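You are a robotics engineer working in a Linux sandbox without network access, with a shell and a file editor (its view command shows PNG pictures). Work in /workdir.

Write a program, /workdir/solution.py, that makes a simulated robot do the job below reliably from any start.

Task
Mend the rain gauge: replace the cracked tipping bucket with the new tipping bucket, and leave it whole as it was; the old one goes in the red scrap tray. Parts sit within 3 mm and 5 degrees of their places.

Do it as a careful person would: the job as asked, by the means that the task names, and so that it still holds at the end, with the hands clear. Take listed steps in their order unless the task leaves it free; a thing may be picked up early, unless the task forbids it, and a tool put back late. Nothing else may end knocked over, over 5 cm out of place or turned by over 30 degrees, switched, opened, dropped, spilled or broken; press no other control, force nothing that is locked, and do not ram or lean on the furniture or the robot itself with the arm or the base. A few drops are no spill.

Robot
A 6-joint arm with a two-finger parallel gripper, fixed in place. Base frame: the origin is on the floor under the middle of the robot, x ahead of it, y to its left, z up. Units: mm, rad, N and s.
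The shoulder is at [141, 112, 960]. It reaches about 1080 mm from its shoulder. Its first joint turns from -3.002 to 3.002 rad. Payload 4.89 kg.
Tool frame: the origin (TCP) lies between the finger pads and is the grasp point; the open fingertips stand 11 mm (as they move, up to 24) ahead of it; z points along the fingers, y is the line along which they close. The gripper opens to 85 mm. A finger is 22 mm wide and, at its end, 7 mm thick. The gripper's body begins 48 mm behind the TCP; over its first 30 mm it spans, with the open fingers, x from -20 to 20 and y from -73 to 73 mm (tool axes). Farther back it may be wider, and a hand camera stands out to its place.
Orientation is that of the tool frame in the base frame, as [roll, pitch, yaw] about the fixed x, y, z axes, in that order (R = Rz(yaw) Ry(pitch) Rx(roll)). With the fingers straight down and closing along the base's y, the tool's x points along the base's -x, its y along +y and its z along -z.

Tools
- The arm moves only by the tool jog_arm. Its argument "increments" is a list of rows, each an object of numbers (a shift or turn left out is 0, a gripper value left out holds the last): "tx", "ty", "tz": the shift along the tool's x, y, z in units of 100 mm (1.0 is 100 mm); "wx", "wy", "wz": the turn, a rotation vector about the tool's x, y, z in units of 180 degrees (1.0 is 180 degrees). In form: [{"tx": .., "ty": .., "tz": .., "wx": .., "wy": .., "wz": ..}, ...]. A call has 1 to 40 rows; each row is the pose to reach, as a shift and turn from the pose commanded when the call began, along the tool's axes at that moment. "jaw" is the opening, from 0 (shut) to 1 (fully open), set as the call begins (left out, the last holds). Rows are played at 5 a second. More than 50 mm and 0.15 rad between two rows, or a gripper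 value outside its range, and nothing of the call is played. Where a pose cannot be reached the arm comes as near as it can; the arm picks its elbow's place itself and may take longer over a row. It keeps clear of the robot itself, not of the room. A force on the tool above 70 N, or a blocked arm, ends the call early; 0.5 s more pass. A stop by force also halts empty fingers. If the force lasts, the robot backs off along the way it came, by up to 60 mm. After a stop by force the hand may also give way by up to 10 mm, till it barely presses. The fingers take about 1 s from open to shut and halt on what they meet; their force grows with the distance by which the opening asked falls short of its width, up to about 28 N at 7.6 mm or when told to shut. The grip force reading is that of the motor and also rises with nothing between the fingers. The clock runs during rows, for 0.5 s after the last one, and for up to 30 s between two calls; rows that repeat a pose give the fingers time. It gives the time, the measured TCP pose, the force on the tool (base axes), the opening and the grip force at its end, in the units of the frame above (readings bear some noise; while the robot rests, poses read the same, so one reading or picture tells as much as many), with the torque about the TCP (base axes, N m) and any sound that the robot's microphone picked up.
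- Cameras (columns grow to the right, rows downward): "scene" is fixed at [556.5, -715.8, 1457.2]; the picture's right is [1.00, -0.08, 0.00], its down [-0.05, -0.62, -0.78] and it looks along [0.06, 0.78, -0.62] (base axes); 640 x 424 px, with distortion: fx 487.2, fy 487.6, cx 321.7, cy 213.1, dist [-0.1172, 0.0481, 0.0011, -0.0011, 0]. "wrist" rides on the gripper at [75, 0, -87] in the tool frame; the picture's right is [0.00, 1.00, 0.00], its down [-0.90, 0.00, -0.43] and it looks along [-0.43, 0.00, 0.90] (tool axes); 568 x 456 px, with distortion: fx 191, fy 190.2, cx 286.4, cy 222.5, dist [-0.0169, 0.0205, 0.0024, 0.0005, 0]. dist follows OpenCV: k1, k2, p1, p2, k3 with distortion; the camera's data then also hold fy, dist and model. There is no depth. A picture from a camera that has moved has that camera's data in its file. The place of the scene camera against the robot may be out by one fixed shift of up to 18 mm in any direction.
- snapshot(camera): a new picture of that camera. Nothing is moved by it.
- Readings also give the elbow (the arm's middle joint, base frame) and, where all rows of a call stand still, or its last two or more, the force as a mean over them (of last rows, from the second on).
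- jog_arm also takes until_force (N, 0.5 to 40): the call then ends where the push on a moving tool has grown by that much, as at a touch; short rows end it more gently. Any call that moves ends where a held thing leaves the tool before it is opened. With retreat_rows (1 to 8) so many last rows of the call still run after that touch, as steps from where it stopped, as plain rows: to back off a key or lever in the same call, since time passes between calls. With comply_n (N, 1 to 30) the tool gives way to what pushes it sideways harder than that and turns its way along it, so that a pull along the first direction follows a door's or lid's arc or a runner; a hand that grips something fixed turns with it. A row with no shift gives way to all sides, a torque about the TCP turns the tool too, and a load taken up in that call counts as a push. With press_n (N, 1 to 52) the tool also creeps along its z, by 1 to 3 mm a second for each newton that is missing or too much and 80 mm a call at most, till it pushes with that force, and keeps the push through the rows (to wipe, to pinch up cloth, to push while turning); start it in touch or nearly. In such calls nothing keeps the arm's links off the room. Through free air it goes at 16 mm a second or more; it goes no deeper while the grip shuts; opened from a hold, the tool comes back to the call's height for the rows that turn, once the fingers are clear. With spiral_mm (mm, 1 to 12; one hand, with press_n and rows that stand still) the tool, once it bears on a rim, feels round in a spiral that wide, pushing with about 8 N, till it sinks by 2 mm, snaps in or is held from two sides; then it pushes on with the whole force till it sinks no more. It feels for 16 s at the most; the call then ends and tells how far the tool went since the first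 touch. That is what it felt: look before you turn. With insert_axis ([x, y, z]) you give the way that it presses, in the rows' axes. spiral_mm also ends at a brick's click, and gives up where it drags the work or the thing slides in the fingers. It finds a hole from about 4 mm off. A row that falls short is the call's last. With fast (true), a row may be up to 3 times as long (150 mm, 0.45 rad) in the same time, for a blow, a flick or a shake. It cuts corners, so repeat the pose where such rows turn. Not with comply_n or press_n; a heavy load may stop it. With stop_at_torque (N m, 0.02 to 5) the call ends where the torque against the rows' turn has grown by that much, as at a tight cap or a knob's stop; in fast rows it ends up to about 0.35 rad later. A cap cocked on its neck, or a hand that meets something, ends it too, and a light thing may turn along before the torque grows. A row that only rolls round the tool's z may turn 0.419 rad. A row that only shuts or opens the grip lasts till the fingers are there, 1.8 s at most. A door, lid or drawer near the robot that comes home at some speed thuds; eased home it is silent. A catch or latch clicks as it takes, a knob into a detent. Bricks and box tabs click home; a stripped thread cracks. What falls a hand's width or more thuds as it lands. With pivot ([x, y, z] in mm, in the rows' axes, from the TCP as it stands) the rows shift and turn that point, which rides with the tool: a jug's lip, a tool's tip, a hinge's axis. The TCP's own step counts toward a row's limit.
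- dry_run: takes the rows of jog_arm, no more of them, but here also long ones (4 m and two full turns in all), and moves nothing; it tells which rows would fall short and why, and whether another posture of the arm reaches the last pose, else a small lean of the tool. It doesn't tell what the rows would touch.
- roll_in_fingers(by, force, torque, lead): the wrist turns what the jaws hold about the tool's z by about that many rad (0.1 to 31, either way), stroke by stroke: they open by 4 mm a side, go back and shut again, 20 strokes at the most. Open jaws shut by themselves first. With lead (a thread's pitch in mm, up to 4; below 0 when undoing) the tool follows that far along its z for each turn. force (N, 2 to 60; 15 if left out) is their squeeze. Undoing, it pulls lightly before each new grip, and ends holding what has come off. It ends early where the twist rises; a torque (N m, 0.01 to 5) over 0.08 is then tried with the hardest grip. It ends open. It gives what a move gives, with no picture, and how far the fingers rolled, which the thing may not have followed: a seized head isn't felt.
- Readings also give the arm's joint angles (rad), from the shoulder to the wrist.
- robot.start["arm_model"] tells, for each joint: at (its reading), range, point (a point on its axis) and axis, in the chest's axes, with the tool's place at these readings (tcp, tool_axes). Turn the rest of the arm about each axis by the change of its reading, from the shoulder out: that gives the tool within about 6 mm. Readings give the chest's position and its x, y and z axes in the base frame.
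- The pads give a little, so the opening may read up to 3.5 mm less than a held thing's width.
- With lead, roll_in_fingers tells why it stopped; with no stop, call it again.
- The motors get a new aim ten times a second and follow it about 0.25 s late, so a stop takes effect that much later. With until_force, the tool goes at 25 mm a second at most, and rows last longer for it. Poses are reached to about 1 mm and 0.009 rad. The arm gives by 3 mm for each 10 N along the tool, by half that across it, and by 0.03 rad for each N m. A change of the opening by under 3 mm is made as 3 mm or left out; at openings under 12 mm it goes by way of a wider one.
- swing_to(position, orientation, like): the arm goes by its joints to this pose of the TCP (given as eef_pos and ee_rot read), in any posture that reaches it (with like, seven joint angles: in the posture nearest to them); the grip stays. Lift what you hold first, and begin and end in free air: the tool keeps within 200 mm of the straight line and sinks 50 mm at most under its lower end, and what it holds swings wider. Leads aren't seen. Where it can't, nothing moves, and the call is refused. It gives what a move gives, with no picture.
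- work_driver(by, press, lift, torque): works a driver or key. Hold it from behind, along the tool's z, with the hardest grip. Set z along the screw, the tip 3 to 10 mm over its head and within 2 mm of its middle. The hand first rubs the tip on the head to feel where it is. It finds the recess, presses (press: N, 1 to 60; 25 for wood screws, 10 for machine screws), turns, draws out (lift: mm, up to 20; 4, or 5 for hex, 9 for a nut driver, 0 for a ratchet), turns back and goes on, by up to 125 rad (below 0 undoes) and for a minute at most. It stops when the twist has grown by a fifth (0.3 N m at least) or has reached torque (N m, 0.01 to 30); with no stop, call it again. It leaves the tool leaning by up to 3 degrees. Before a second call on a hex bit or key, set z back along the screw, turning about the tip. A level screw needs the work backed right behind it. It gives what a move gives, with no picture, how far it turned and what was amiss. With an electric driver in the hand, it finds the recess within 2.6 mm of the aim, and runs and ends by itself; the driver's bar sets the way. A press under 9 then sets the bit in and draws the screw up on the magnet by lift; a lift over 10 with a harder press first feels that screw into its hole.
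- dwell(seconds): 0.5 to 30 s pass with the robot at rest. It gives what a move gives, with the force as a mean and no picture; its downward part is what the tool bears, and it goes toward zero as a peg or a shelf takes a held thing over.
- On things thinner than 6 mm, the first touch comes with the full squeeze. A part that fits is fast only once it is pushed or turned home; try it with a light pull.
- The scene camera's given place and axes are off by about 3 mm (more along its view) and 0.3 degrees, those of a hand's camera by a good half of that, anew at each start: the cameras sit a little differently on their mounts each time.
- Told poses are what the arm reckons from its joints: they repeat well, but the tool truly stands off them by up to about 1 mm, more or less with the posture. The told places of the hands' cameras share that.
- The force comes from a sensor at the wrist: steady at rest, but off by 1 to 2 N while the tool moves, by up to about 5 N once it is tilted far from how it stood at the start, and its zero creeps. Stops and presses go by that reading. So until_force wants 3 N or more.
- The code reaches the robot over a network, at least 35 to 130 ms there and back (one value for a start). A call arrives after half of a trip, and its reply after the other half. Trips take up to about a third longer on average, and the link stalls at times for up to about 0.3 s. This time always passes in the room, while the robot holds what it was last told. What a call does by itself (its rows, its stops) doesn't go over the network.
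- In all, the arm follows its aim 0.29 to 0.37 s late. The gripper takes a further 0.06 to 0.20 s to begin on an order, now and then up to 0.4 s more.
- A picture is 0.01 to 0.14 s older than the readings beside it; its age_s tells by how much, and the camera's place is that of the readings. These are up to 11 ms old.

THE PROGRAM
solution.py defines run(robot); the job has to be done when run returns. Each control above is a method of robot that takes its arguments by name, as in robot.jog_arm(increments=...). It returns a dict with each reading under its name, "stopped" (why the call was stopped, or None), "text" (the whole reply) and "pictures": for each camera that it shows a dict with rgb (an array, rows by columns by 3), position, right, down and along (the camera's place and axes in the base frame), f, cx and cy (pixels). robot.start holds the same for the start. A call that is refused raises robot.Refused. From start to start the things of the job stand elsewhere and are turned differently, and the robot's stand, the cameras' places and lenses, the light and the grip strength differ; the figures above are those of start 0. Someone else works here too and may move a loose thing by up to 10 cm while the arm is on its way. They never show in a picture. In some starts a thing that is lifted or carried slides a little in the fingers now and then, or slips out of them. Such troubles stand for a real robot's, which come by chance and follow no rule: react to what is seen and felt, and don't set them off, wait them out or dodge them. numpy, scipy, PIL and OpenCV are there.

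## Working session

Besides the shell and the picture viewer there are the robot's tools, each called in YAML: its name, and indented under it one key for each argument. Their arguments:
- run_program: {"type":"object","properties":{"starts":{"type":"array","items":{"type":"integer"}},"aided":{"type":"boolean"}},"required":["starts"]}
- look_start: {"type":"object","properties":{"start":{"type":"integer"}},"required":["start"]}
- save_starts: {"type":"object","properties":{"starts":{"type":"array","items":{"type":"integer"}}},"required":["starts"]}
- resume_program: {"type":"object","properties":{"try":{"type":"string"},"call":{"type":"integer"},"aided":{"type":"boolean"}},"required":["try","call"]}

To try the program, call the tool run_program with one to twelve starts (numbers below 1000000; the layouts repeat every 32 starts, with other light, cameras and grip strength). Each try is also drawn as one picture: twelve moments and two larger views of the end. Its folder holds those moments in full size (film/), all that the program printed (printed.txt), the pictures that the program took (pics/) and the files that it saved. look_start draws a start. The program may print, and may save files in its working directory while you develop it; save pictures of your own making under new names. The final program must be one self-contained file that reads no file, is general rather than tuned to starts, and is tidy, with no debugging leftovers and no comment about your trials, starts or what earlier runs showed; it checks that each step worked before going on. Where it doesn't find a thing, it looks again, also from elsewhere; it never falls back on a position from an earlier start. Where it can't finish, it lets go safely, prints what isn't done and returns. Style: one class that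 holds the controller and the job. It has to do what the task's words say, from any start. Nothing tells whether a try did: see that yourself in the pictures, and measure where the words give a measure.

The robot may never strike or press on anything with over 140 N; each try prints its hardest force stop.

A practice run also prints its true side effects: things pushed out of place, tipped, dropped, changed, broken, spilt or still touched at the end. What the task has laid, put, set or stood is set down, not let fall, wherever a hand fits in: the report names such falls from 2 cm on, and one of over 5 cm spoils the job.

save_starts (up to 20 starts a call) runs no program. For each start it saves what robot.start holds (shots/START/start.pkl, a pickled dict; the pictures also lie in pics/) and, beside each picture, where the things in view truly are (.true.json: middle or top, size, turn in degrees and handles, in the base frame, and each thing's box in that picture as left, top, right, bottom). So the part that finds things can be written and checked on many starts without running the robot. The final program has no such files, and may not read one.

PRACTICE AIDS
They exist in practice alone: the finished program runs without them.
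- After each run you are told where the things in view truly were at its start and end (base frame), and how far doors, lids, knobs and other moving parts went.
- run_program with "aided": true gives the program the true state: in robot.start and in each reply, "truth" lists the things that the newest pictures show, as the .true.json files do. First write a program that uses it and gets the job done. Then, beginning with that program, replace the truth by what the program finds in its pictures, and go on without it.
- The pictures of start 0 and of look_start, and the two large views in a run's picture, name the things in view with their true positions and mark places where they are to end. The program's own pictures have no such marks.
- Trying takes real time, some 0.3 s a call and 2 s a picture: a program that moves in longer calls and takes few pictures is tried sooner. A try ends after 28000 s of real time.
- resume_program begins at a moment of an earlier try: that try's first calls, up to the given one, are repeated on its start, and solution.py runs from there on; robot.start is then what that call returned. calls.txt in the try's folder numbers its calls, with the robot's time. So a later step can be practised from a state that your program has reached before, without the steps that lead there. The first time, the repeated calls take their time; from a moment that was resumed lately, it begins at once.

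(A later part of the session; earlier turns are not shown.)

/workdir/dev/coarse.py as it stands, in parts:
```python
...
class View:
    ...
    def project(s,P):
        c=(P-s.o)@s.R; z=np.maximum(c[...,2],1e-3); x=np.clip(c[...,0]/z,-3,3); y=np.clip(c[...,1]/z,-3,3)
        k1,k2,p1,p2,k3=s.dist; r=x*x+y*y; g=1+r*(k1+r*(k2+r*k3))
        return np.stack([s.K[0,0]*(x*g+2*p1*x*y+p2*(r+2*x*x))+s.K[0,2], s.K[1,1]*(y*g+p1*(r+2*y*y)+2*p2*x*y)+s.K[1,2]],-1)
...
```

run_program:
  starts: [28]
  aided: true

```text
start 28: the program ran to its end; ended at 222 s after 160 calls; force stops 0; side effects: none; picture: runs/008_start28/film.png
truly, at the start (base frame, mm): rain gauge base middle [397.0, 839.0, 757.0], turned -70.0 degrees; new tipping bucket middle [294.0, 678.0, 749.0], turned 134.0 degrees; funnel cover middle [397.0, 839.0, 794.0], turned -70.0 degrees; scrap top [487.0, 628.0, 742.0], turned -20.0 degrees
truly, at the end (base frame, mm): rain gauge base middle [397.0, 839.0, 757.0], turned -70.0 degrees; funnel cover middle [397.0, 839.0, 794.0], turned -70.0 degrees; cracked tipping bucket middle [487.0, 628.0, 753.0], turned 160.0 degrees; scrap top [487.0, 628.0, 742.0], turned -20.0 degrees; grey kit board middle [397.0, 750.0, 734.0], turned -90.0 degrees; red scrap tray middle [487.0, 628.0, 753.0], turned -20.0 degrees; leaflet middle [705.0, 748.0, 863.0], turned -87.0 degrees; thumb nut middle [568.0, 1220.0, 737.0], turned -90.0 degrees; shield roof middle [495.0, 1248.0, 738.0], turned -90.0 degrees
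, 802.0]}
 t=184.1 p=[397.5, 839.3, 867.8] e=[ 0.3  0.3 -0.2] r=[-1. -2.  5.] F=[0.4, 0.0, 0.0] w=85.1 g=0.1  
over funnel cover t=189.1 p=[310.7, 512.3, 868.0] e=[-0.3  0.3  0. ] r=[ 2. -4. -4.] F=[-0.2, 0.1, 0.2] w=85.1 g=0.1  
look t=190.5 p=[310.6, 512.3, 859.2] e=[-0.4  0.3 -0.8] r=[ 2. -4. -2.] F=[0.4, 0.2, 0.8] w=85.1 g=0.0  
pre t=192.1 p=[310.8, 512.3, 820.8] e=[-0.2  0.3 -0.2] r=[ 6.  5. -3.] F=[0.6, 0.7, 0.3] w=85.1 g=0.1  
down t=194.1 p=[310.9, 512.4, 796.0] e=[-0.1  0.4  0. ] r=[ 6.  5. -2.] F=[0.4, -0.1, 1.1] w=85.1 g=0.0  
jaw t=196.5 p=[310.7, 512.3, 796.1] e=[-0.3  0.2  0.1] r=[-2. -2. -2.] F=[0.2, 0.0, 0.4] w=53.9 g=31.6  
  inhand gripped funnel cover [-0.3 -0.3 18.1] tilt 0 yaw 0.0 seen
pull t=198.7 p=[310.5, 511.8, 809.9] e=[-0.4 -0.3 -0.1] r=[-2. -2. -2.] F=[-0.5, -0.2, -0.5] w=53.9 g=31.9  
lift t=200.4 p=[310.3, 512.3, 868.0] e=[-0.6  0.2  0. ] r=[-2. -2. -2.] F=[0.4, -0.3, -0.9] w=53.9 g=32.1  
  inhand lifted funnel cover [ 0.3 -0.3 18. ] tilt 0 yaw 0.0 seen
carry t=205.6 p=[396.4, 839.2, 867.3] e=[-0.6  0.2 -0.7] r=[4. 1. 4.] F=[-0.4, -0.4, -0.1] w=53.9 g=31.7  
  inhand carried funnel cover [ 0.1  0.5 18.3] tilt 0 yaw 0.0 seen
lower t=207.8 p=[396.4, 839.4, 823.6] e=[-0.6  0.4 -0.4] r=[4. 1. 4.] F=[-0.4, 0.3, 1.0] w=53.9 g=31.5  
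  inhand hover funnel cover [ 0.3  0.5 23.6] tilt 0 yaw 0.0 seen
touch t=210.0 p=[396.9, 839.5, 818.3] e=[-0.1  0.5 10.3] r=[2. 0. 4.] F=[0.2, 0.0, 1.6] w=53.9 g=31.8 STOP 
  inhand down funnel cover [ 0.6  0.1 23.3] tilt 0 yaw 0.0 seen
press t=211.8 p=[397.0, 839.5, 818.1] e=[0.  0.5 3.8] r=[2. 0. 4.] F=[-0.2, -0.3, 7.4] w=53.9 g=31.9  
press t=213.3 p=[397.1, 839.6, 817.9] e=[0.1 0.6 6.6] r=[ 4. -0.  4.] F=[-0.4, -0.9, 12.4] w=53.9 g=31.9  
press t=214.8 p=[397.1, 839.5, 817.2] e=[0.1 0.5 8.9] r=[5. 1. 4.] F=[1.5, 2.4, 14.6] w=53.9 g=31.5  ['heard: snap']
ease t=215.9 p=[397.1, 839.5, 817.2] e=[0.1 0.5 0. ] r=[5. 1. 4.] F=[1.8, 2.8, 0.0] w=53.9 g=32.1  
jaw t=218.1 p=[397.1, 839.5, 817.2] e=[0.1 0.5 0. ] r=[5. 1. 4.] F=[-0.7, -0.5, 0.3] w=84.7 g=0.1  
clear t=219.8 p=[396.6, 838.5, 861.8] e=[-0.4 -0.6 -0.2] r=[5. 1. 4.] F=[0.2, 0.6, -0.1] w=85.1 g=0.1  
jaw t=221.0 p=[396.7, 838.5, 861.7] e=[-0.2 -0.5 -0.3] r=[5. 1. 4.] F=[0.2, 0.6, -0.1] w=85.1 g=0.0  
  left {'name': 'funnel cover', 'centre': [397.0, 839.0, 794.0], 'size': [124.0, 54.0, 80.0], 'yaw': -70.0, 'tilt': 0, 'foot_top_z': [754.0, 834.0]}
 t=222.3 p=[396.7, 839.2, 868.4] e=[-0.2  0.3  0.4] r=[-8.  1.  3.] F=[-0.2, 0.6, 0.2] w=85.1 g=0.0
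```

```bash
cd /workdir; grep -E "inhand|STOP|heard|spot|MOVED|left|LOST|fell|press|pull" runs/008_start28/printed.txt | cut -c1-170 
```

```text
  inhand gripped funnel cover [-0.4  0.3 18.7] tilt 0 yaw 0.0 seen
pull t=23.6 p=[397.3, 838.9, 825.7] e=[ 0.3 -0.  -0.3] r=[ 4.  3. -0.] F=[0.3, 0.8, -0.3] w=53.9 g=32.4  ['heard: pop']
  inhand lifted funnel cover [-0.2 -0.4 18.3] tilt 0 yaw 0.0 seen
spot (np.float64(-411.6244689697554), array([310., 512.]), np.float64(3.141592653589793), np.float64(78.9805165949987))
  inhand carried funnel cover [-0.9  0.1 18.4] tilt 0 yaw 1.0 seen
  inhand hover funnel cover [-0.   0.2 18.5] tilt 0 yaw 1.0 seen
touch t=36.0 p=[310.1, 512.0, 796.7] e=[0.1 0.  4.7] r=[2. 0. 6.] F=[-0.1, 0.1, 1.3] w=53.9 g=32.6 STOP 
  inhand down funnel cover [-0.9 -0.  18.7] tilt 0 yaw 1.0 seen
  left {'name': 'funnel cover', 'centre': [311.0, 512.0, 778.0], 'size': [124.0, 54.0, 80.0], 'yaw': -179.0, 'tilt': 0, 'foot_top_z': [738.0, 818.0]}
  inhand gripped pivot clip [-0.1  0.3 11.6] tilt 0 yaw 0.0 seen
pull t=56.3 p=[397.3, 838.9, 805.7] e=[ 0.3 -0.1 -0.3] r=[ 1. -1. -1.] F=[-0.2, 0.8, -0.1] w=46.0 g=32.2  ['heard: pop']
  inhand lifted pivot clip [-1.   0.1 11.7] tilt 0 yaw 0.0 seen
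spot (np.float64(-366.5511768175576), array([490., 467.]), np.float64(4.71238898038469), np.float64(81.6405495365171))
  inhand carried pivot clip [-0.2  0.3 11.6] tilt 0 yaw 0.0 seen
  inhand hover pivot clip [-1.1 -0.6 11. ] tilt 0 yaw 0.0 seen
touch t=69.3 p=[490.6, 467.2, 770.4] e=[0.6 0.2 4.4] r=[-0. -2. -2.] F=[-0.3, -0.2, 1.2] w=46.0 g=31.8 STOP 
  inhand down pivot clip [-0.8 -0.4 11.4] tilt 0 yaw 0.0 seen
  left {'name': 'pivot clip', 'centre': [491.0, 468.0, 759.0], 'size': [16.0, 46.0, 42.0], 'yaw': -90.0, 'tilt': 0, 'foot_top_z': [738.0, 780.0]}
  inhand gripped cracked tipping bucket [ 0.   0.5 24.5] tilt 0 yaw 0.0 seen
pull t=88.8 p=[396.2, 839.2, 817.9] e=[-0.6  0.1  0.4] r=[-1.  1. -1.] F=[0.0, 0.5, 0.0] w=24.0 g=32.8  
  inhand lifted cracked tipping bucket [-0.  -0.3 23.9] tilt 0 yaw 0.0 seen
  inhand tray [-0.1  0.5 24.5] tilt 0 yaw 0.0 seen
  inhand carried cracked tipping bucket [-0.2  0.4 24.6] tilt 0 yaw 0.0 seen
  inhand hover cracked tipping bucket [-0.2  0.1 24.2] tilt 0 yaw 0.0 seen
touch t=103.2 p=[487.1, 628.1, 777.6] e=[0.1 0.1 4.1] r=[-1.  0. -2.] F=[0.2, 0.8, 1.2] w=24.0 g=33.0 STOP 
  inhand down cracked tipping bucket [ 0.1 -0.1 23.6] tilt 0 yaw 0.0 seen
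  left {'name': 'cracked tipping bucket', 'centre': [487.0, 628.0, 753.0], 'size': [72.0, 37.0, 23.0], 'yaw': 160.0, 'tilt': 0, 'foot_top_z': [742.0, 765.0]}
  inhand gripped new tipping bucket [-0.  -0.1 23.5] tilt 1 yaw 0.0 seen
pull t=130.7 p=[294.1, 677.8, 787.4] e=[ 0.1 -0.2 -0.1] r=[ 1.  2. -0.] F=[-0.4, 0.4, 0.0] w=24.0 g=32.2  
  inhand lifted new tipping bucket [ 0.  -0.4 23.8] tilt 1 yaw 0.0 seen
  inhand carried new tipping bucket [ 0.3 -0.1 24. ] tilt 1 yaw 0.0 seen
  inhand hover new tipping bucket [ 0.1 -0.1 24.2] tilt 1 yaw 0.0 seen
  inhand down new tipping bucket [ 0.3 -0.4 23.9] tilt 1 yaw 0.0 seen
  left {'name': 'new tipping bucket', 'centre': [397.0, 839.0, 779.0], 'size': [72.0, 37.0, 23.0], 'yaw': 110.0, 'tilt': 0, 'foot_top_z': [768.0, 791.0]}
  inhand gripped pivot clip [-0.3 -0.2 11.5] tilt 0 yaw 0.0 seen
pull t=160.7 p=[491.1, 468.0, 783.7] e=[ 0.2  0.1 -0.3] r=[ 0. -2.  4.] F=[0.2, 0.4, 0.0] w=46.0 g=32.2  
  inhand lifted pivot clip [-0.1  0.4 11.8] tilt 0 yaw 0.0 seen
  inhand carried pivot clip [ 0.5  0.4 11.4] tilt 0 yaw 0.0 seen
  inhand hover pivot clip [ 0.   0.2 11.4] tilt 0 yaw 0.0 seen
touch t=172.5 p=[397.0, 839.4, 793.6] e=[0.  0.4 5.6] r=[-3.  3. -3.] F=[0.6, 0.6, 1.4] w=46.0 g=32.0 STOP 
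  inhand down pivot clip [ 0.4  0.1 11.6] tilt 0 yaw 0.0 seen
press t=174.2 p=[397.1, 839.7, 793.4] e=[0.1 0.7 3.8] r=[-1.  1. -3.] F=[0.1, 0.2, 7.7] w=46.0 g=32.5  
press t=175.6 p=[397.1, 839.9, 793.2] e=[0.1 0.9 6.6] r=[ 2. -1. -3.] F=[0.7, 0.5, 12.6] w=46.0 g=32.3  
press t=177.0 p=[397.1, 839.7, 792.4] e=[0.1 0.7 8.8] r=[ 2. -1. -1.] F=[-1.9, 0.1, 16.5] w=46.0 g=32.6  ['heard: snap']
  left {'name': 'pivot clip', 'centre': [397.0, 839.0, 781.0], 'size': [16.0, 46.0, 42.0], 'yaw': -70.0, 'tilt': 0, 'foot_top_z': [760.0, 802.0]}
  inhand gripped funnel cover [-0.3 -0.3 18.1] tilt 0 yaw 0.0 seen
pull t=198.7 p=[310.5, 511.8, 809.9] e=[-0.4 -0.3 -0.1] r=[-2. -2. -2.] F=[-0.5, -0.2, -0.5] w=53.9 g=31.9  
  inhand lifted funnel cover [ 0.3 -0.3 18. ] tilt 0 yaw 0.0 seen
  inhand carried funnel cover [ 0.1  0.5 18.3] tilt 0 yaw 0.0 seen
  inhand hover funnel cover [ 0.3  0.5 23.6] tilt 0 yaw 0.0 seen
touch t=210.0 p=[396.9, 839.5, 818.3] e=[-0.1  0.5 10.3] r=[2. 0. 4.] F=[0.2, 0.0, 1.6] w=53.9 g=31.8 STOP 
  inhand down funnel cover [ 0.6  0.1 23.3] tilt 0 yaw 0.0 seen
press t=211.8 p=[397.0, 839.5, 818.1] e=[0.  0.5 3.8] r=[2. 0. 4.] F=[-0.2, -0.3, 7.4] w=53.9 g=31.9  
press t=213.3 p=[397.1, 839.6, 817.9] e=[0.1 0.6 6.6] r=[ 4. -0.  4.] F=[-0.4, -0.9, 12.4] w=53.9 g=31.9  
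press t=214.8 p=[397.1, 839.5, 817.2] e=[0.1 0.5 8.9] r=[5. 1. 4.] F=[1.5, 2.4, 14.6] w=53.9 g=31.5  ['heard: snap']
  left {'name': 'funnel cover', 'centre': [397.0, 839.0, 794.0], 'size': [124.0, 54.0, 80.0], 'yaw': -70.0, 'tilt': 0, 'foot_top_z': [754.0, 834.0]}
```

```bash
cd /workdir
sed -i "1a _f=open('trace.txt','w')\ndef print(*a): _f.write(' '.join(map(str,a))+'\\\\n'); _f.flush()" dev/aided_body.py; (sed '/^if __name__/,$d' dev/coarse.py; cat dev/aided_body.py) > solution.py; head -4 dev/aided_body.py
```

```text
from scipy.spatial.transform import Rotation
_f=open('trace.txt','w')
def print(*a): _f.write(' '.join(map(str,a))+'\n'); _f.flush()
def wrap(a): return (a+np.pi)%(2*np.pi)-np.pi
```

run_program:
  starts: [1,2,3,4,5,6,12,17,18,29]
  aided: true

```text
start 1: the program ran to its end; ended at 28 s after 24 calls; force stops 0; side effects: none; picture: runs/009_start1/film.png
truly, at the start (base frame, mm): rain gauge base middle [748.0, -488.0, 757.0], turned 162.0 degrees; new tipping bucket middle [608.0, -557.0, 749.0], turned 72.0 degrees; funnel cover middle [748.0, -488.0, 794.0], turned 162.0 degrees; scrap top [398.0, -542.0, 742.0], turned -180.0 degrees; red scrap tray middle [398.0, -542.0, 753.0], turned -180.0 degrees; blue plug middle [200.0, -524.0, 736.0], turned -90.0 degrees; grey kit board middle [658.0, -451.0, 734.0], turned -180.0 degrees; red plug middle [172.0, -563.0, 736.0], turned -90.0 degrees; yellow plug middle [200.0, -602.0, 736.0], turned -90.0 degrees; green plug middle [170.0, -641.0, 735.0], turned -90.0 degrees
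truly, at the end (base frame, mm): rain gauge base middle [748.0, -488.0, 757.0], turned 162.0 degrees; new tipping bucket middle [608.0, -557.0, 749.0], turned 72.0 degrees; pivot clip middle [748.0, -488.0, 781.0], turned 162.0 degrees; funnel cover middle [803.0, -328.0, 778.0], turned -180.0 degrees; cracked tipping bucket middle [748.0, -488.0, 779.0], turned 162.0 degrees; grey kit board middle [658.0, -451.0, 734.0], turned -180.0 degrees; shield roof middle [1148.0, -545.0, 738.0], turned 180.0 degrees; leaflet middle [674.0, -762.0, 863.0], turned 177.0 degrees

start 2: the program ran to its end; ended at 198 s after 159 calls; force stops 0; side effects: none; picture: runs/009_start2/film.png
truly, at the start (base frame, mm): rain gauge base middle [341.0, 693.0, 757.0], turned -145.0 degrees; new tipping bucket middle [319.0, 487.0, 749.0], turned -53.0 degrees; funnel cover middle [341.0, 693.0, 794.0], turned -145.0 degrees; scrap top [498.0, 461.0, 742.0], turned -90.0 degrees
truly, at the end (base frame, mm): rain gauge base middle [341.0, 693.0, 757.0], turned -145.0 degrees; funnel cover middle [341.0, 693.0, 794.0], turned -145.0 degrees; cracked tipping bucket middle [498.0, 462.0, 753.0], turned -90.0 degrees; scrap top [498.0, 461.0, 742.0], turned -90.0 degrees; grey kit board middle [407.0, 721.0, 734.0], turned -90.0 degrees; red scrap tray middle [498.0, 461.0, 753.0], turned -90.0 degrees; leaflet middle [716.0, 721.0, 863.0], turned -89.0 degrees

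start 3: the program crashed; ended at 37 s after 30 calls; force stops 0; side effects: none; picture: runs/009_start3/film.png
truly, at the start (base frame, mm): rain gauge base middle [318.0, 834.0, 757.0], turned -87.0 degrees; new tipping bucket middle [343.0, 643.0, 749.0], turned 14.0 degrees; funnel cover middle [318.0, 834.0, 794.0], turned -87.0 degrees; scrap top [473.0, 922.0, 742.0], turned 174.0 degrees; blue plug middle [474.0, 400.0, 736.0], turned 0.0 degrees; red plug middle [513.0, 372.0, 736.0], turned 0.0 degrees; yellow plug middle [552.0, 400.0, 736.0], turned 0.0 degrees
truly, at the end (base frame, mm): rain gauge base middle [318.0, 834.0, 757.0], turned -87.0 degrees; new tipping bucket middle [343.0, 643.0, 749.0], turned 14.0 degrees; pivot clip middle [318.0, 834.0, 781.0], turned -87.0 degrees; funnel cover middle [488.0, 695.0, 778.0], turned -90.0 degrees; cracked tipping bucket middle [318.0, 834.0, 779.0], turned -87.0 degrees; scrap top [473.0, 922.0, 742.0], turned 174.0 degrees; leaflet middle [698.0, 796.0, 863.0], turned -90.0 degrees; grey kit board middle [398.0, 875.0, 734.0], turned -90.0 degrees; red scrap tray middle [473.0, 922.0, 753.0], turned 174.0 degrees; blue plug middle [474.0, 400.0, 736.0], turned 0.0 degrees; yellow plug middle [552.0, 400.0, 736.0], turned 0.0 degrees; red plug middle [513.0, 372.0, 736.0], turned 0.0 degrees
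Traceback (most recent call last):
  File "solution.py", line 198, in run
    try: j.run()
         ~~~~~^^
  File "solution.py", line 183, in run
    s.pick('pivot clip',760,32,70,70,835,H)
    ~~~~~~^^^^^^^^^^^^^^^^^^^^^^^^^^^^^^^^^
  File "solution.py", line 136, in pick
    p,y=s.where(n); h=s.easy(p,y) if heading is None else heading+wrap(2*(y-heading))/2
        ~~~~~~~^^^
  File "solution.py", line 116, in where
    def where(s,n): t=s.truth[n]; return np.array(t['centre'][:2],float),np.radians(t['yaw'])
                      ~~~~~~~^^^
KeyError: 'pivot clip'

start 4: the program ran to its end; ended at 59 s after 50 calls; force stops 1, the hardest at 70 N; side effects: none; picture: runs/009_start4/film.png
truly, at the start (base frame, mm): rain gauge base middle [688.0, -614.0, 757.0], turned 178.0 degrees; new tipping bucket middle [417.0, -500.0, 749.0], turned 162.0 degrees; funnel cover middle [688.0, -614.0, 794.0], turned 178.0 degrees; scrap top [389.0, -594.0, 742.0], turned -180.0 degrees; red scrap tray middle [389.0, -594.0, 753.0], turned -180.0 degrees
truly, at the end (base frame, mm): rain gauge base middle [687.0, -614.0, 757.0], turned 178.0 degrees; new tipping bucket middle [417.0, -500.0, 749.0], turned 162.0 degrees; pivot clip middle [538.0, -426.0, 759.0], turned 180.0 degrees; funnel cover middle [684.0, -465.0, 778.0], turned 180.0 degrees; cracked tipping bucket middle [687.0, -614.0, 779.0], turned 178.0 degrees; scrap top [389.0, -594.0, 742.0], turned -180.0 degrees; grey kit board middle [649.0, -503.0, 734.0], turned -180.0 degrees; red scrap tray middle [389.0, -594.0, 753.0], turned -180.0 degrees; blue plug middle [200.0, -574.0, 736.0], turned -90.0 degrees; leaflet middle [611.0, -805.0, 863.0], turned 177.0 degrees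; yellow plug middle [200.0, -652.0, 736.0], turned -90.0 degrees; red plug middle [172.0, -613.0, 736.0], turned -90.0 degrees

start 5: the program ran to its end; ended at 204 s after 161 calls; force stops 0; side effects: none; picture: runs/009_start5/film.png
truly, at the start (base frame, mm): rain gauge base middle [378.0, 669.0, 757.0], turned -94.0 degrees; new tipping bucket middle [377.0, 476.0, 749.0], turned -94.0 degrees; funnel cover middle [378.0, 669.0, 794.0], turned -94.0 degrees; scrap top [488.0, 465.0, 742.0], turned -90.0 degrees; logger switch middle [677.0, -10.0, 815.0], slid to 0.0 (shut 0.0, open 22.0); red plug middle [513.0, 222.0, 736.0], turned 0.0 degrees; green plug middle [591.0, 220.0, 735.0], turned 0.0 degrees; yellow plug middle [552.0, 250.0, 736.0], turned 0.0 degrees; blue plug middle [474.0, 250.0, 736.0], turned 0.0 degrees
truly, at the end (base frame, mm): rain gauge base middle [378.0, 669.0, 757.0], turned -94.0 degrees; funnel cover middle [378.0, 669.0, 794.0], turned -94.0 degrees; cracked tipping bucket middle [488.0, 464.0, 753.0], turned -90.0 degrees; grey kit board middle [398.0, 725.0, 734.0], turned -90.0 degrees; red scrap tray middle [488.0, 465.0, 753.0], turned -90.0 degrees; leaflet middle [706.0, 682.0, 863.0], turned -87.0 degrees
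truly, parts that move: logger switch slides from 0 (shut) to 22 (open) mm: 0 at the start, 0 to 0 on the way, 0 at the end

start 6: the program ran to its end; ended at 202 s after 161 calls; force stops 0; side effects: none; picture: runs/009_start6/film.png
truly, at the start (base frame, mm): rain gauge base middle [817.0, -400.0, 757.0], turned 132.0 degrees; new tipping bucket middle [673.0, -437.0, 749.0], turned -109.0 degrees; funnel cover middle [817.0, -400.0, 794.0], turned 132.0 degrees; scrap top [615.0, -538.0, 742.0], turned 180.0 degrees; blue plug middle [400.0, -524.0, 736.0], turned -90.0 degrees; red scrap tray middle [615.0, -538.0, 753.0], turned 180.0 degrees; red plug middle [372.0, -563.0, 736.0], turned -90.0 degrees; yellow plug middle [400.0, -602.0, 736.0], turned -90.0 degrees; green plug middle [370.0, -641.0, 735.0], turned -90.0 degrees
truly, at the end (base frame, mm): rain gauge base middle [817.0, -400.0, 757.0], turned 132.0 degrees; funnel cover middle [817.0, -400.0, 795.0], turned 132.0 degrees; cracked tipping bucket middle [615.0, -538.0, 753.0], turned 180.0 degrees; scrap top [615.0, -538.0, 742.0], turned -180.0 degrees; grey kit board middle [875.0, -448.0, 734.0], turned -180.0 degrees; red scrap tray middle [615.0, -538.0, 753.0], turned -180.0 degrees; leaflet middle [843.0, -765.0, 863.0], turned 178.0 degrees

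start 12: the program ran to its end; ended at 206 s after 160 calls; force stops 0; side effects: none; picture: runs/009_start12/film.png
truly, at the start (base frame, mm): rain gauge base middle [627.0, -470.0, 757.0], turned -179.0 degrees; new tipping bucket middle [487.0, -456.0, 749.0], turned -122.0 degrees; funnel cover middle [627.0, -470.0, 794.0], turned -179.0 degrees; scrap top [514.0, -618.0, 742.0], turned -22.0 degrees; blue plug middle [200.0, -624.0, 736.0], turned -90.0 degrees; red plug middle [172.0, -663.0, 736.0], turned -90.0 degrees; yellow plug middle [200.0, -702.0, 736.0], turned -90.0 degrees; green plug middle [170.0, -741.0, 735.0], turned -90.0 degrees; logger switch middle [-60.0, -827.0, 815.0], slid to 0.0 (shut 0.0, open 22.0)
truly, at the end (base frame, mm): rain gauge base middle [627.0, -470.0, 757.0], turned -179.0 degrees; funnel cover middle [627.0, -470.0, 794.0], turned -179.0 degrees; cracked tipping bucket middle [513.0, -618.0, 753.0], turned 158.0 degrees; scrap top [514.0, -618.0, 742.0], turned -22.0 degrees; grey kit board middle [675.0, -548.0, 734.0], turned -180.0 degrees; red scrap tray middle [514.0, -618.0, 753.0], turned -22.0 degrees; leaflet middle [644.0, -866.0, 863.0], turned 174.0 degrees
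truly, parts that move: logger switch slides from 0 (shut) to 22 (open) mm: 0 at the start, 0 to 0 on the way, 0 at the end

start 17: the program ran to its end; ended at 201 s after 161 calls; force stops 0; side effects: none; picture: runs/009_start17/film.png
truly, at the start (base frame, mm): rain gauge base middle [319.0, 737.0, 757.0], turned -64.0 degrees; new tipping bucket middle [476.0, 696.0, 749.0], turned 84.0 degrees; funnel cover middle [319.0, 737.0, 794.0], turned -64.0 degrees; scrap top [321.0, 536.0, 742.0], turned 141.0 degrees; red scrap tray middle [321.0, 536.0, 753.0], turned 141.0 degrees; blue plug middle [474.0, 250.0, 736.0], turned 0.0 degrees; red plug middle [513.0, 222.0, 736.0], turned 0.0 degrees; yellow plug middle [552.0, 250.0, 736.0], turned 0.0 degrees; green plug middle [591.0, 220.0, 735.0], turned 0.0 degrees
truly, at the end (base frame, mm): rain gauge base middle [319.0, 737.0, 757.0], turned -64.0 degrees; funnel cover middle [319.0, 737.0, 794.0], turned -64.0 degrees; cracked tipping bucket middle [321.0, 536.0, 753.0], turned -39.0 degrees; grey kit board middle [395.0, 715.0, 734.0], turned -91.0 degrees; red scrap tray middle [321.0, 536.0, 753.0], turned 141.0 degrees; leaflet middle [710.0, 658.0, 863.0], turned -94.0 degrees

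start 18: the program ran to its end; ended at 213 s after 160 calls; force stops 0; side effects: none; picture: runs/009_start18/film.png
truly, at the start (base frame, mm): rain gauge base middle [318.0, 799.0, 757.0], turned -123.0 degrees; new tipping bucket middle [486.0, 774.0, 749.0], turned 116.0 degrees; funnel cover middle [318.0, 799.0, 794.0], turned -123.0 degrees; scrap top [339.0, 616.0, 742.0], turned 158.0 degrees
truly, at the end (base frame, mm): rain gauge base middle [318.0, 799.0, 757.0], turned -123.0 degrees; funnel cover middle [318.0, 798.0, 795.0], turned -123.0 degrees; cracked tipping bucket middle [339.0, 616.0, 753.0], turned 158.0 degrees; scrap top [339.0, 616.0, 742.0], turned 158.0 degrees; grey kit board middle [398.0, 825.0, 734.0], turned -90.0 degrees; red scrap tray middle [339.0, 616.0, 753.0], turned 158.0 degrees; leaflet middle [719.0, 813.0, 863.0], turned -95.0 degrees

start 29: the program ran to its end; ended at 192 s after 159 calls; force stops 0; side effects: none; picture: runs/009_start29/film.png
truly, at the start (base frame, mm): rain gauge base middle [742.0, -581.0, 757.0], turned -177.0 degrees; new tipping bucket middle [679.0, -455.0, 749.0], turned -26.0 degrees; funnel cover middle [742.0, -581.0, 794.0], turned -177.0 degrees; scrap top [565.0, -638.0, 742.0], turned 180.0 degrees; red scrap tray middle [565.0, -638.0, 753.0], turned 180.0 degrees; blue plug middle [350.0, -624.0, 736.0], turned -90.0 degrees; red plug middle [322.0, -663.0, 736.0], turned -90.0 degrees; yellow plug middle [350.0, -702.0, 736.0], turned -90.0 degrees
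truly, at the end (base frame, mm): rain gauge base middle [742.0, -581.0, 757.0], turned -177.0 degrees; funnel cover middle [742.0, -581.0, 795.0], turned -177.0 degrees; cracked tipping bucket middle [565.0, -639.0, 753.0], turned -180.0 degrees; grey kit board middle [825.0, -548.0, 734.0], turned -180.0 degrees; red scrap tray middle [565.0, -638.0, 753.0], turned -180.0 degrees; leaflet middle [736.0, -856.0, 863.0], turned 180.0 degrees
```

```bash
cd /workdir; cat > dev/tr.py <<'E'
import sys,re,numpy as np
for d in sys.argv[1:]:
    print('==',d); prev=None
    for l in open(d+'/trace.txt'):
        m=re.match(r'  inhand (.*) \[(.*)\] tilt (\S+) yaw (\S+) (\S+)',l)
        if m:
            v=np.array(m[2].split()+[m[3]],float)
            if not m[1].startswith('gripped') and (abs(v-prev)>1.6).any(): print('  SLIDE',l.strip(),'from',prev)
            prev=v
        elif re.search('MOVED|LOST|fell|NOSNAP',l) or ("['" in l and 'snap' not in l and 'pop' not in l): print('  ',l.strip()[:330])
        elif 'snap' in l: print('   snap',re.search(r'p=.*\] w',l)[0])
E
python3 dev/tr.py runs/0{09,1?}_start*
```

```text
== runs/009_start1
   carry t=25.7 p=[800.8, -327.6, 867.9] e=[-0.2  0.4 -0.1] r=[-2. -7.  4.] F=[-1.0, 0.5, 0.1] w=37.2 g=1.3 STOP ['stopped in row 8: the held thing left the tool; the commanded pose is now the measured one']
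   LOST stopped in row 8: the held thing left the tool; the commanded pose is now the measured one
   fell {'name': 'funnel cover', 'centre': [803.0, -328.0, 778.0], 'size': [124.0, 54.0, 80.0], 'yaw': -180.0, 'tilt': 0, 'foot_top_z': [738.0, 818.0]}
== runs/009_start12
   NOSNAP
   snap p=[627.1, -469.9, 812.1] e=[0.1 0.1 5.6] r=[-2. -2.  0.] F=[-2.4, 3.2, 11.6] w
== runs/009_start17
   snap p=[319.1, 736.4, 792.7] e=[ 0.1 -0.6  8.9] r=[4. 4. 0.] F=[-3.8, -6.3, 18.2] w
   snap p=[318.8, 737.1, 811.6] e=[-0.2  0.1 11.4] r=[3. 2. 2.] F=[-3.1, -3.6, 22.8] w
== runs/009_start18
   snap p=[318.0, 798.2, 791.7] e=[ 0.  -0.8  5.7] r=[-3. -0. -0.] F=[-2.9, -4.8, 12.4] w
   NOSNAP
== runs/009_start2
   snap p=[341.0, 692.9, 791.9] e=[ 0.  -0.1  5.7] r=[-3.  2.  2.] F=[-3.5, -4.7, 12.7] w
   snap p=[340.7, 692.7, 812.5] e=[-0.3 -0.3  8.6] r=[-1.  1.  4.] F=[-2.6, -6.2, 16.7] w
== runs/009_start29
   snap p=[742.7, -580.8, 792.3] e=[0.7 0.2 3.6] r=[-4. -0. -4.] F=[0.7, 1.6, 7.4] w
   NOSNAP
== runs/009_start3
== runs/009_start4
   lower t=56.3 p=[535.3, -418.7, 804.1] e=[ 1.3  1.3 20.1] r=[-13.   0.  -2.] F=[-2.1, 5.2, 11.2] w=21.9 g=4.6 STOP ['stops so far: 1, the hardest at 70 N', 'stopped in row 10: the force on the tool passed its limit at 70 N (the readings are from after the stop); the commanded pose is now the measured one']
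   LOST stopped in row 10: the force on the tool passed its limit at 70 N (the readings are from after the stop); the commanded pose is now the measured one
   fell {'name': 'pivot clip', 'centre': [538.0, -426.0, 759.0], 'size': [16.0, 46.0, 42.0], 'yaw': 180.0, 'tilt': 0, 'foot_top_z': [738.0, 780.0]}
   jaw t=59.1 p=[535.1, -419.2, 804.1] e=[1.1 0.8 0. ] r=[-9.  0. -2.] F=[-0.3, -0.2, 0.0] w=85.3 g=0.1  ['stops so far: 1, the hardest at 70 N']
== runs/009_start5
   NOSNAP
   snap p=[378.1, 669.8, 812.2] e=[0.1 0.8 8.6] r=[-0. -6.  4.] F=[-1.1, -1.2, 15.5] w
== runs/009_start6
   snap p=[817.8, -400.5, 792.7] e=[ 0.8 -0.5  8.9] r=[-1. -3. -2.] F=[-0.9, 1.2, 17.6] w
   NOSNAP
== runs/01?_start*Traceback (most recent call last):
  File "/workdir/dev/tr.py", line 4, in <module>
    for l in open(d+'/trace.txt'):
             ~~~~^^^^^^^^^^^^^^^^
FileNotFoundError: [Errno 2] No such file or directory: 'runs/01?_start*/trace.txt'
```

```bash
cd /workdir
for s in 6 18 29 5 12; do echo == $s; grep -B7 -A1 NOSNAP runs/009_start$s/trace.txt | cut -c1-150; grep -E "left.*(clip|cover)" runs/009_start$s/trace.txt | tail -2| cut -c1-170; done; grep -B8 -A3 "passed its" runs/009_start4/trace.txt | cut -c1-130 | head -10; tail -9 runs/009_start1/trace.txt | cut -c1-130
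```

```text
== 6
  inhand hover funnel cover [-0.1  0.1 17.9] tilt 0 yaw 0.0 seen
touch t=189.8 p=[817.3, -400.5, 813.6] e=[ 0.3 -0.5  5.6] r=[-0.  0.  2.] F=[1.1, -0.2, 1.4] w=54.0 g=29.1 STOP 
  inhand down funnel cover [ 0.6  0.1 18.6] tilt 0 yaw 0.0 seen
press t=191.5 p=[817.6, -400.7, 813.4] e=[ 0.6 -0.7  3.8] r=[-0. -3.  2.] F=[0.6, 0.1, 6.3] w=54.0 g=30.1  
press t=192.8 p=[817.7, -400.7, 813.3] e=[ 0.7 -0.7  6.7] r=[-2. -4.  2.] F=[0.7, -0.6, 11.6] w=54.0 g=29.7  
press t=194.1 p=[817.5, -400.9, 813.2] e=[ 0.5 -0.9  9.6] r=[-2. -4.  2.] F=[1.4, 0.6, 16.5] w=54.0 g=29.2  
press t=195.5 p=[817.8, -400.8, 813.1] e=[ 0.8 -0.8 12.5] r=[-2. -4.  2.] F=[0.0, 1.3, 22.0] w=54.0 g=29.6  
NOSNAP
ease t=196.6 p=[817.2, -400.6, 813.6] e=[ 0.2 -0.6  0.5] r=[ 1. -1.  2.] F=[1.5, 0.1, 1.8] w=54.0 g=29.2  
  left {'name': 'pivot clip', 'centre': [817.0, -400.0, 781.0], 'size': [16.0, 46.0, 42.0], 'yaw': 132.0, 'tilt': 0, 'foot_top_z': [760.0, 802.0]}
  left {'name': 'funnel cover', 'centre': [817.0, -400.0, 795.0], 'size': [124.0, 54.0, 80.0], 'yaw': 132.0, 'tilt': 0, 'foot_top_z': [755.0, 835.0]}
== 18
  inhand hover funnel cover [ 0.5  0.1 17.9] tilt 0 yaw 0.0 seen
touch t=200.2 p=[318.3, 799.1, 813.5] e=[0.3 0.1 5.5] r=[ 1. -1. -3.] F=[0.2, 0.2, 1.6] w=54.0 g=34.2 STOP 
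  inhand down funnel cover [ 0.3  0.2 18.5] tilt 0 yaw 0.0 seen
press t=201.8 p=[318.4, 799.2, 813.2] e=[0.4 0.2 3.7] r=[ 1.  1. -3.] F=[-0.1, -0.7, 8.0] w=54.0 g=33.8  
press t=203.2 p=[318.5, 799.3, 813.1] e=[0.5 0.3 6.6] r=[ 1.  1. -3.] F=[-1.0, -2.6, 13.4] w=54.0 g=34.2  
press t=204.6 p=[318.5, 799.4, 813.0] e=[0.5 0.4 9.5] r=[-1.  2. -1.] F=[-1.4, -3.6, 16.9] w=54.0 g=34.7  
press t=205.9 p=[318.7, 800.0, 812.8] e=[ 0.7  1.  12.3] r=[-0. -0. -1.] F=[-2.1, -4.6, 22.0] w=54.0 g=34.7  
NOSNAP
ease t=207.1 p=[318.1, 799.0, 813.3] e=[0.1 0.  0.5] r=[ 1. -2. -3.] F=[0.6, 0.4, 2.3] w=54.0 g=33.9  
  left {'name': 'pivot clip', 'centre': [318.0, 799.0, 781.0], 'size': [16.0, 46.0, 42.0], 'yaw': -123.0, 'tilt': 0, 'foot_top_z': [760.0, 802.0]}
  left {'name': 'funnel cover', 'centre': [318.0, 798.0, 795.0], 'size': [124.0, 54.0, 80.0], 'yaw': -123.0, 'tilt': 0, 'foot_top_z': [755.0, 835.0]}
== 29
  inhand hover funnel cover [ 0.8 -0.5 18.2] tilt 0 yaw 0.0 seen
touch t=179.9 p=[742.4, -580.7, 813.3] e=[0.4 0.3 5.3] r=[ 1.  2. -5.] F=[0.5, 1.7, 1.8] w=53.8 g=32.5 STOP 
  inhand down funnel cover [ 0.4 -0.3 18.3] tilt 0 yaw 0.0 seen
press t=181.5 p=[742.1, -580.8, 813.0] e=[0.1 0.2 3.7] r=[ 1. -2. -6.] F=[1.4, 3.2, 6.1] w=53.8 g=32.1  
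press t=182.8 p=[742.1, -580.8, 812.9] e=[0.1 0.2 6.6] r=[ 1. -2. -6.] F=[1.1, 3.8, 11.4] w=53.8 g=32.4  
press t=184.1 p=[742.2, -580.9, 812.8] e=[0.2 0.1 9.5] r=[ 1. -2. -4.] F=[0.5, 4.1, 16.2] w=53.8 g=32.5  
press t=185.4 p=[742.6, -581.0, 812.6] e=[ 0.6  0.  12.3] r=[ 1. -2. -4.] F=[0.2, 5.0, 21.6] w=53.8 g=32.1  
NOSNAP
ease t=186.5 p=[742.4, -581.0, 813.1] e=[0.4 0.  0.5] r=[ 2. -2. -6.] F=[1.8, 2.6, 2.4] w=53.8 g=32.3  
  left {'name': 'pivot clip', 'centre': [742.0, -581.0, 781.0], 'size': [16.0, 46.0, 42.0], 'yaw': -177.0, 'tilt': 0, 'foot_top_z': [760.0, 802.0]}
  left {'name': 'funnel cover', 'centre': [742.0, -581.0, 795.0], 'size': [124.0, 54.0, 80.0], 'yaw': -177.0, 'tilt': 0, 'foot_top_z': [755.0, 835.0]}
== 5
  inhand hover pivot clip [-0.6  1.  11.6] tilt 1 yaw 0.0 seen
touch t=158.5 p=[378.1, 669.3, 804.9] e=[ 0.1  0.3 16.9] r=[ 1.  2. -0.] F=[1.3, 0.5, 0.0] w=46.1 g=27.7 STOP 
  inhand down pivot clip [-1.7  0.2 11.9] tilt 1 yaw 0.0 seen
press t=160.3 p=[378.1, 669.3, 800.8] e=[ 0.1  0.3 -0.1] r=[ 1.  1. -0.] F=[0.6, 0.5, -0.3] w=46.1 g=27.7  
press t=161.7 p=[378.2, 668.5, 799.4] e=[ 0.2 -0.5  1.5] r=[ 0.  1. -2.] F=[0.1, -2.0, 2.0] w=46.1 g=27.6  
press t=163.0 p=[377.8, 668.2, 794.8] e=[-0.2 -0.8 -0.1] r=[-4.  1. -1.] F=[1.3, -3.3, 0.1] w=46.1 g=27.3  
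press t=164.4 p=[378.0, 668.4, 793.7] e=[ 0.  -0.6  1.8] r=[-4.  1. -1.] F=[0.6, -5.3, 4.3] w=46.1 g=27.6  
NOSNAP
ease t=165.6 p=[378.0, 668.4, 793.8] e=[ 0.  -0.6  0.1] r=[-4.  2. -1.] F=[0.9, -4.2, 0.6] w=46.1 g=27.5  
  left {'name': 'pivot clip', 'centre': [377.0, 669.0, 782.0], 'size': [16.0, 46.0, 42.0], 'yaw': -94.0, 'tilt': 0, 'foot_top_z': [761.0, 803.0]}
  left {'name': 'funnel cover', 'centre': [378.0, 669.0, 794.0], 'size': [124.0, 54.0, 80.0], 'yaw': -94.0, 'tilt': 0, 'foot_top_z': [754.0, 834.0]}
== 12
  inhand hover pivot clip [ 0.3  0.5 11.1] tilt 0 yaw 0.0 seen
touch t=159.9 p=[626.4, -469.6, 804.2] e=[-0.6  0.4 16.2] r=[-1.  2.  2.] F=[0.7, -0.4, 1.2] w=45.9 g=37.5 STOP 
  inhand down pivot clip [-0.6 -0.4 11.2] tilt 0 yaw 0.0 seen
press t=161.5 p=[626.5, -470.0, 803.8] e=[-0.5  0.   3.6] r=[-4.  2.  2.] F=[-0.1, 0.4, 8.0] w=45.9 g=38.6  
press t=162.8 p=[626.4, -469.4, 796.6] e=[-0.6  0.6 -0.6] r=[2. 2. 2.] F=[0.2, -0.2, 0.1] w=45.9 g=38.0  
press t=164.1 p=[626.5, -469.3, 794.0] e=[-0.5  0.7 -0.2] r=[2. 2. 2.] F=[0.4, -0.1, 0.4] w=45.9 g=38.3  
press t=165.5 p=[626.6, -469.8, 793.1] e=[-0.4  0.2  1.9] r=[1. 2. 2.] F=[-0.5, 0.7, 4.3] w=45.9 g=38.1  
NOSNAP
ease t=166.6 p=[626.7, -469.9, 793.3] e=[-0.3  0.1  0.2] r=[2. 2. 2.] F=[-0.1, 0.1, 0.6] w=45.9 g=37.9  
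  left {'name': 'pivot clip', 'centre': [627.0, -470.0, 782.0], 'size': [16.0, 46.0, 42.0], 'yaw': -179.0, 'tilt': 0, 'foot_top_z': [761.0, 803.0]}
  left {'name': 'funnel cover', 'centre': [627.0, -470.0, 794.0], 'size': [124.0, 54.0, 80.0], 'yaw': -179.0, 'tilt': 0, 'foot_top_z': [754.0, 834.0]}
  inhand gripped pivot clip [ 1.2 -0.2 11.6] tilt 0 yaw 0.0 seen
pull t=48.1 p=[688.1, -613.9, 805.5] e=[ 0.1  0.  -0.5] r=[-6. -2. -2.] F=[-0.1, -0.1, -0.4] w=45.9 g=41.2  ['heard: pop']
lift t=49.4 p=[688.1, -614.2, 835.5] e=[ 0.1 -0.3  0.5] r=[ 2. -2. -2.] F=[-0.2, 0.1, -1.2] w=45.9 g=41.4  
  inhand lifted pivot clip [ 1.1  0.1 11.5] tilt 0 yaw 0.0 seen
spot (np.float64(-482.99562619104984), array([ 534., -420.]), np.float64(3.141592653589793), np.float64(73.00684899377592))
 t=50.8 p=[687.6, -614.0, 862.2] e=[-0.4 -0.1  0.2] r=[ 2. -0. -2.] F=[-0.4, -0.4, -1.0] w=45.9 g=41.9  
carry t=53.5 p=[534.7, -419.7, 861.4] e=[ 0.7  0.3 -0.6] r=[-4.  3. -4.] F=[0.0, -0.5, -0.1] w=45.9 g=41.7  
  inhand carried pivot clip [ 0.7 -0.3 11.4] tilt 0 yaw 0.0 seen
lower t=56.3 p=[535.3, -418.7, 804.1] e=[ 1.3  1.3 20.1] r=[-13.   0.  -2.] F=[-2.1, 5.2, 11.2] w=21.9 g=4.6 STOP ['stops so far: 
LOST stopped in row 10: the force on the tool passed its limit at 70 N (the readings are from after the stop); the commanded pose 
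  inhand gripped funnel cover [ 0.5  1.1 18.8] tilt 0 yaw 0.0 seen
pull t=21.3 p=[748.2, -487.7, 825.7] e=[ 0.1  0.4 -0.3] r=[-2.  0. -4.] F=[0.2, -0.1, -0.7] w=54.0 g=35.1  ['heard: pop']
lift t=23.0 p=[748.3, -487.5, 867.7] e=[ 0.2  0.6 -0.3] r=[-2.  0. -2.] F=[-0.4, 0.6, -0.6] w=54.0 g=35.4  
  inhand lifted funnel cover [ 0.4  0.4 18.7] tilt 0 yaw 0.0 seen
spot (np.float64(-581.4503040643502), array([ 801., -328.]), np.float64(3.141592653589793), np.float64(79.02072239610567))
carry t=25.7 p=[800.8, -327.6, 867.9] e=[-0.2  0.4 -0.1] r=[-2. -7.  4.] F=[-1.0, 0.5, 0.1] w=37.2 g=1.3 STOP ['stopped in row 8: 
LOST stopped in row 8: the held thing left the tool; the commanded pose is now the measured one
  fell {'name': 'funnel cover', 'centre': [803.0, -328.0, 778.0], 'size': [124.0, 54.0, 80.0], 'yaw': -180.0, 'tilt': 0, 'foot_top
jaw t=28.0 p=[800.8, -327.7, 867.9] e=[-0.2  0.3 -0.1] r=[-2. -7.  4.] F=[-0.6, 0.5, 0.2] w=85.2 g=0.0  
```

```bash
cd /workdir
cat > dev/data.py <<'E'
import json,glob,cv2,numpy as np,pickle
from scipy.spatial.transform import Rotation
def load(d):
    log=json.load(open(d+'/log.json')); fs=sorted(glob.glob(d+'/pics/*.png'))[2:]
    assert len(fs)==len(log),(d,len(fs),len(log))
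    for e,f in zip(log,fs):
        e['file']=f; e['T']={t['name']:t for t in e['truth'] or []}
        e['R']=Rotation.from_euler('xyz',e['rot']).as_matrix(); e['p']=np.array(e['pos'])
    return log
def pic(e):
    p=json.load(open(e['file'][:-4]+'.json')); p['rgb']=cv2.imread(e['file'])[:,:,::-1].copy(); return p
RUNS=['runs/008_start28']+sorted(glob.glob('runs/009_*'))
E
cat > /tmp/a.py <<'E'
import sys; sys.path.insert(0,'dev')
from data import *; from coarse import *
np.set_printoptions(precision=4,suppress=True,linewidth=200)
for d in RUNS:
    log=load(d)
    for n in ['new tipping bucket','red scrap tray','rain gauge base']:
        seq=[]
        for e in log:
            if n in e['T']:
                c=(tuple(e['T'][n]['centre'][:2]),e['T'][n]['yaw'])
                if not seq or seq[-1][1]!=c: seq.append((e['tag'],c))
            if n[0]=='n' and e['tag'].startswith('gripped new'): break
        if len(seq)>1: print(d,n,seq)
log=load(RUNS[0])
print([ (i,e['tag']) for i,e in enumerate(log)])
for e in log[:40:5]:
    v=View(pic(e)); print(e['R'].T@(v.o-e['p']),e['R'].T@v.R[:,2],e['R'].T@v.R[:,0])
def box(x,y,z): return np.array([[a,b,c] for a in x for b in y for c in z],float)
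ims=[]
for d,i in ((RUNS[0],4),(RUNS[2],4)):
  e=load(d)[i]; v=View(pic(e)); S=5
  im=cv2.resize((255*(v.rgb[:,:,::-1]/255)**.6).astype(np.uint8),None,fx=S,fy=S,interpolation=cv2.INTER_CUBIC)
  for sg in(-1,1):
    B=box((-11,11),(sg*42.5,sg*49.5),(11,-26.5))@e['R'].T+e['p']
    uv=(v.project(B)+.5)*S-.5
    for a in range(8):
        for k in(1,2,4):
            if a&k==0: cv2.line(im,tuple(np.int32(uv[a]*16)),tuple(np.int32(uv[a|k]*16)),(0,0,255),1,cv2.LINE_AA,4)
  ims.append(np.hstack([im[235*S:345*S,155*S:235*S],im[235*S:345*S,338*S:418*S]]))
cv2.imwrite('/tmp/v.png',np.hstack(ims))
E
python3 /tmp/a.py
```

```text
runs/009_start2 new tipping bucket [('survey', ((319.0, 487.0), -53.0)), ('gripped new tipping bucket', ((319.0, 488.0), -53.0))]
runs/009_start29 red scrap tray [('survey', ((565.0, -638.0), 180.0)), ('lifted funnel cover', ((565.0, -638.0), -180.0))]
runs/009_start4 rain gauge base [('survey', ((688.0, -614.0), 178.0)), ('gripped pivot clip', ((687.0, -614.0), 178.0))]
runs/009_start5 new tipping bucket [('survey', ((377.0, 476.0), -94.0)), ('gripped new tipping bucket', ((376.0, 476.0), -94.0))]
runs/009_start6 red scrap tray [('survey', ((615.0, -538.0), 180.0)), ('down cracked tipping bucket', ((615.0, -538.0), -180.0))]
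[(0, 'survey'), (1, 'survey'), (2, 'side cover'), (3, 'high funnel cover'), (4, 'look funnel cover'), (5, 'at funnel cover'), (6, 'gripped funnel cover'), (7, 'lifted funnel cover'), (8, 'carried funnel cover'), (9, 'hover funnel cover'), (10, 'down funnel cover'), (11, 'left funnel cover'), (12, 'high pivot clip'), (13, 'look pivot clip'), (14, 'at pivot clip'), (15, 'gripped pivot clip'), (16, 'lifted pivot clip'), (17, 'carried pivot clip'), (18, 'hover pivot clip'), (19, 'down pivot clip'), (20, 'left pivot clip'), (21, 'high cracked tipping bucket'), (22, 'look cracked tipping bucket'), (23, 'at cracked tipping bucket'), (24, 'gripped cracked tipping bucket'), (25, 'lifted cracked tipping bucket'), (26, 'tray'), (27, 'carried cracked tipping bucket'), (28, 'hover cracked tipping bucket'), (29, 'down cracked tipping bucket'), (30, 'left cracked tipping bucket'), (31, 'empty seat'), (32, 'high new tipping bucket'), (33, 'look new tipping bucket'), (34, 'at new tipping bucket'), (35, 'gripped new tipping bucket'), (36, 'lifted new tipping bucket'), (37, 'carried new tipping bucket'), (38, 'hover new tipping bucket'), (39, 'down new tipping bucket'), (40, 'left new tipping bucket'), (41, 'high pivot clip'), (42, 'look pivot clip'), (43, 'at pivot clip'), (44, 'gripped pivot clip'), (45, 'lifted pivot clip'), (46, 'carried pivot clip'), (47, 'hover pivot clip'), (48, 'down pivot clip'), (49, 'left pivot clip'), (50, 'high funnel cover'), (51, 'look funnel cover'), (52, 'at funnel cover'), (53, 'gripped funnel cover'), (54, 'lifted funnel cover'), (55, 'carried funnel cover'), (56, 'hover funnel cover'), (57, 'down funnel cover'), (58, 'left funnel cover')]
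[ 74.9997  -0.4093 -86.2002] [-0.4306 -0.0006  0.9025] [0.0011 1.     0.0012]
[ 75.4582   0.1737 -86.0492] [-0.4301 -0.0012  0.9028] [0.0004 1.0001 0.0014]
[ 74.9033  -0.2441 -86.0005] [-0.4299 -0.0003  0.9029] [-0.0004  1.      0.0002]
[ 75.5082  -0.0993 -85.9   ] [-0.4309  0.0005  0.9024] [ 0.001   1.     -0.0002]
[ 75.3003  -0.1026 -85.7999] [-0.43    0.0011  0.9028] [ 0.0017  1.     -0.0004]
[ 75.4741   0.2686 -86.0997] [-0.4298 -0.0007  0.9029] [-0.0001  1.      0.0007]
[ 74.6625  -0.0766 -86.1   ] [-0.4299  0.0012  0.9029] [ 0.001   1.     -0.0009]
[ 75.5014   0.1174 -86.1511] [-0.43   -0.0003  0.9028] [0.0006 0.9999 0.0006]
```

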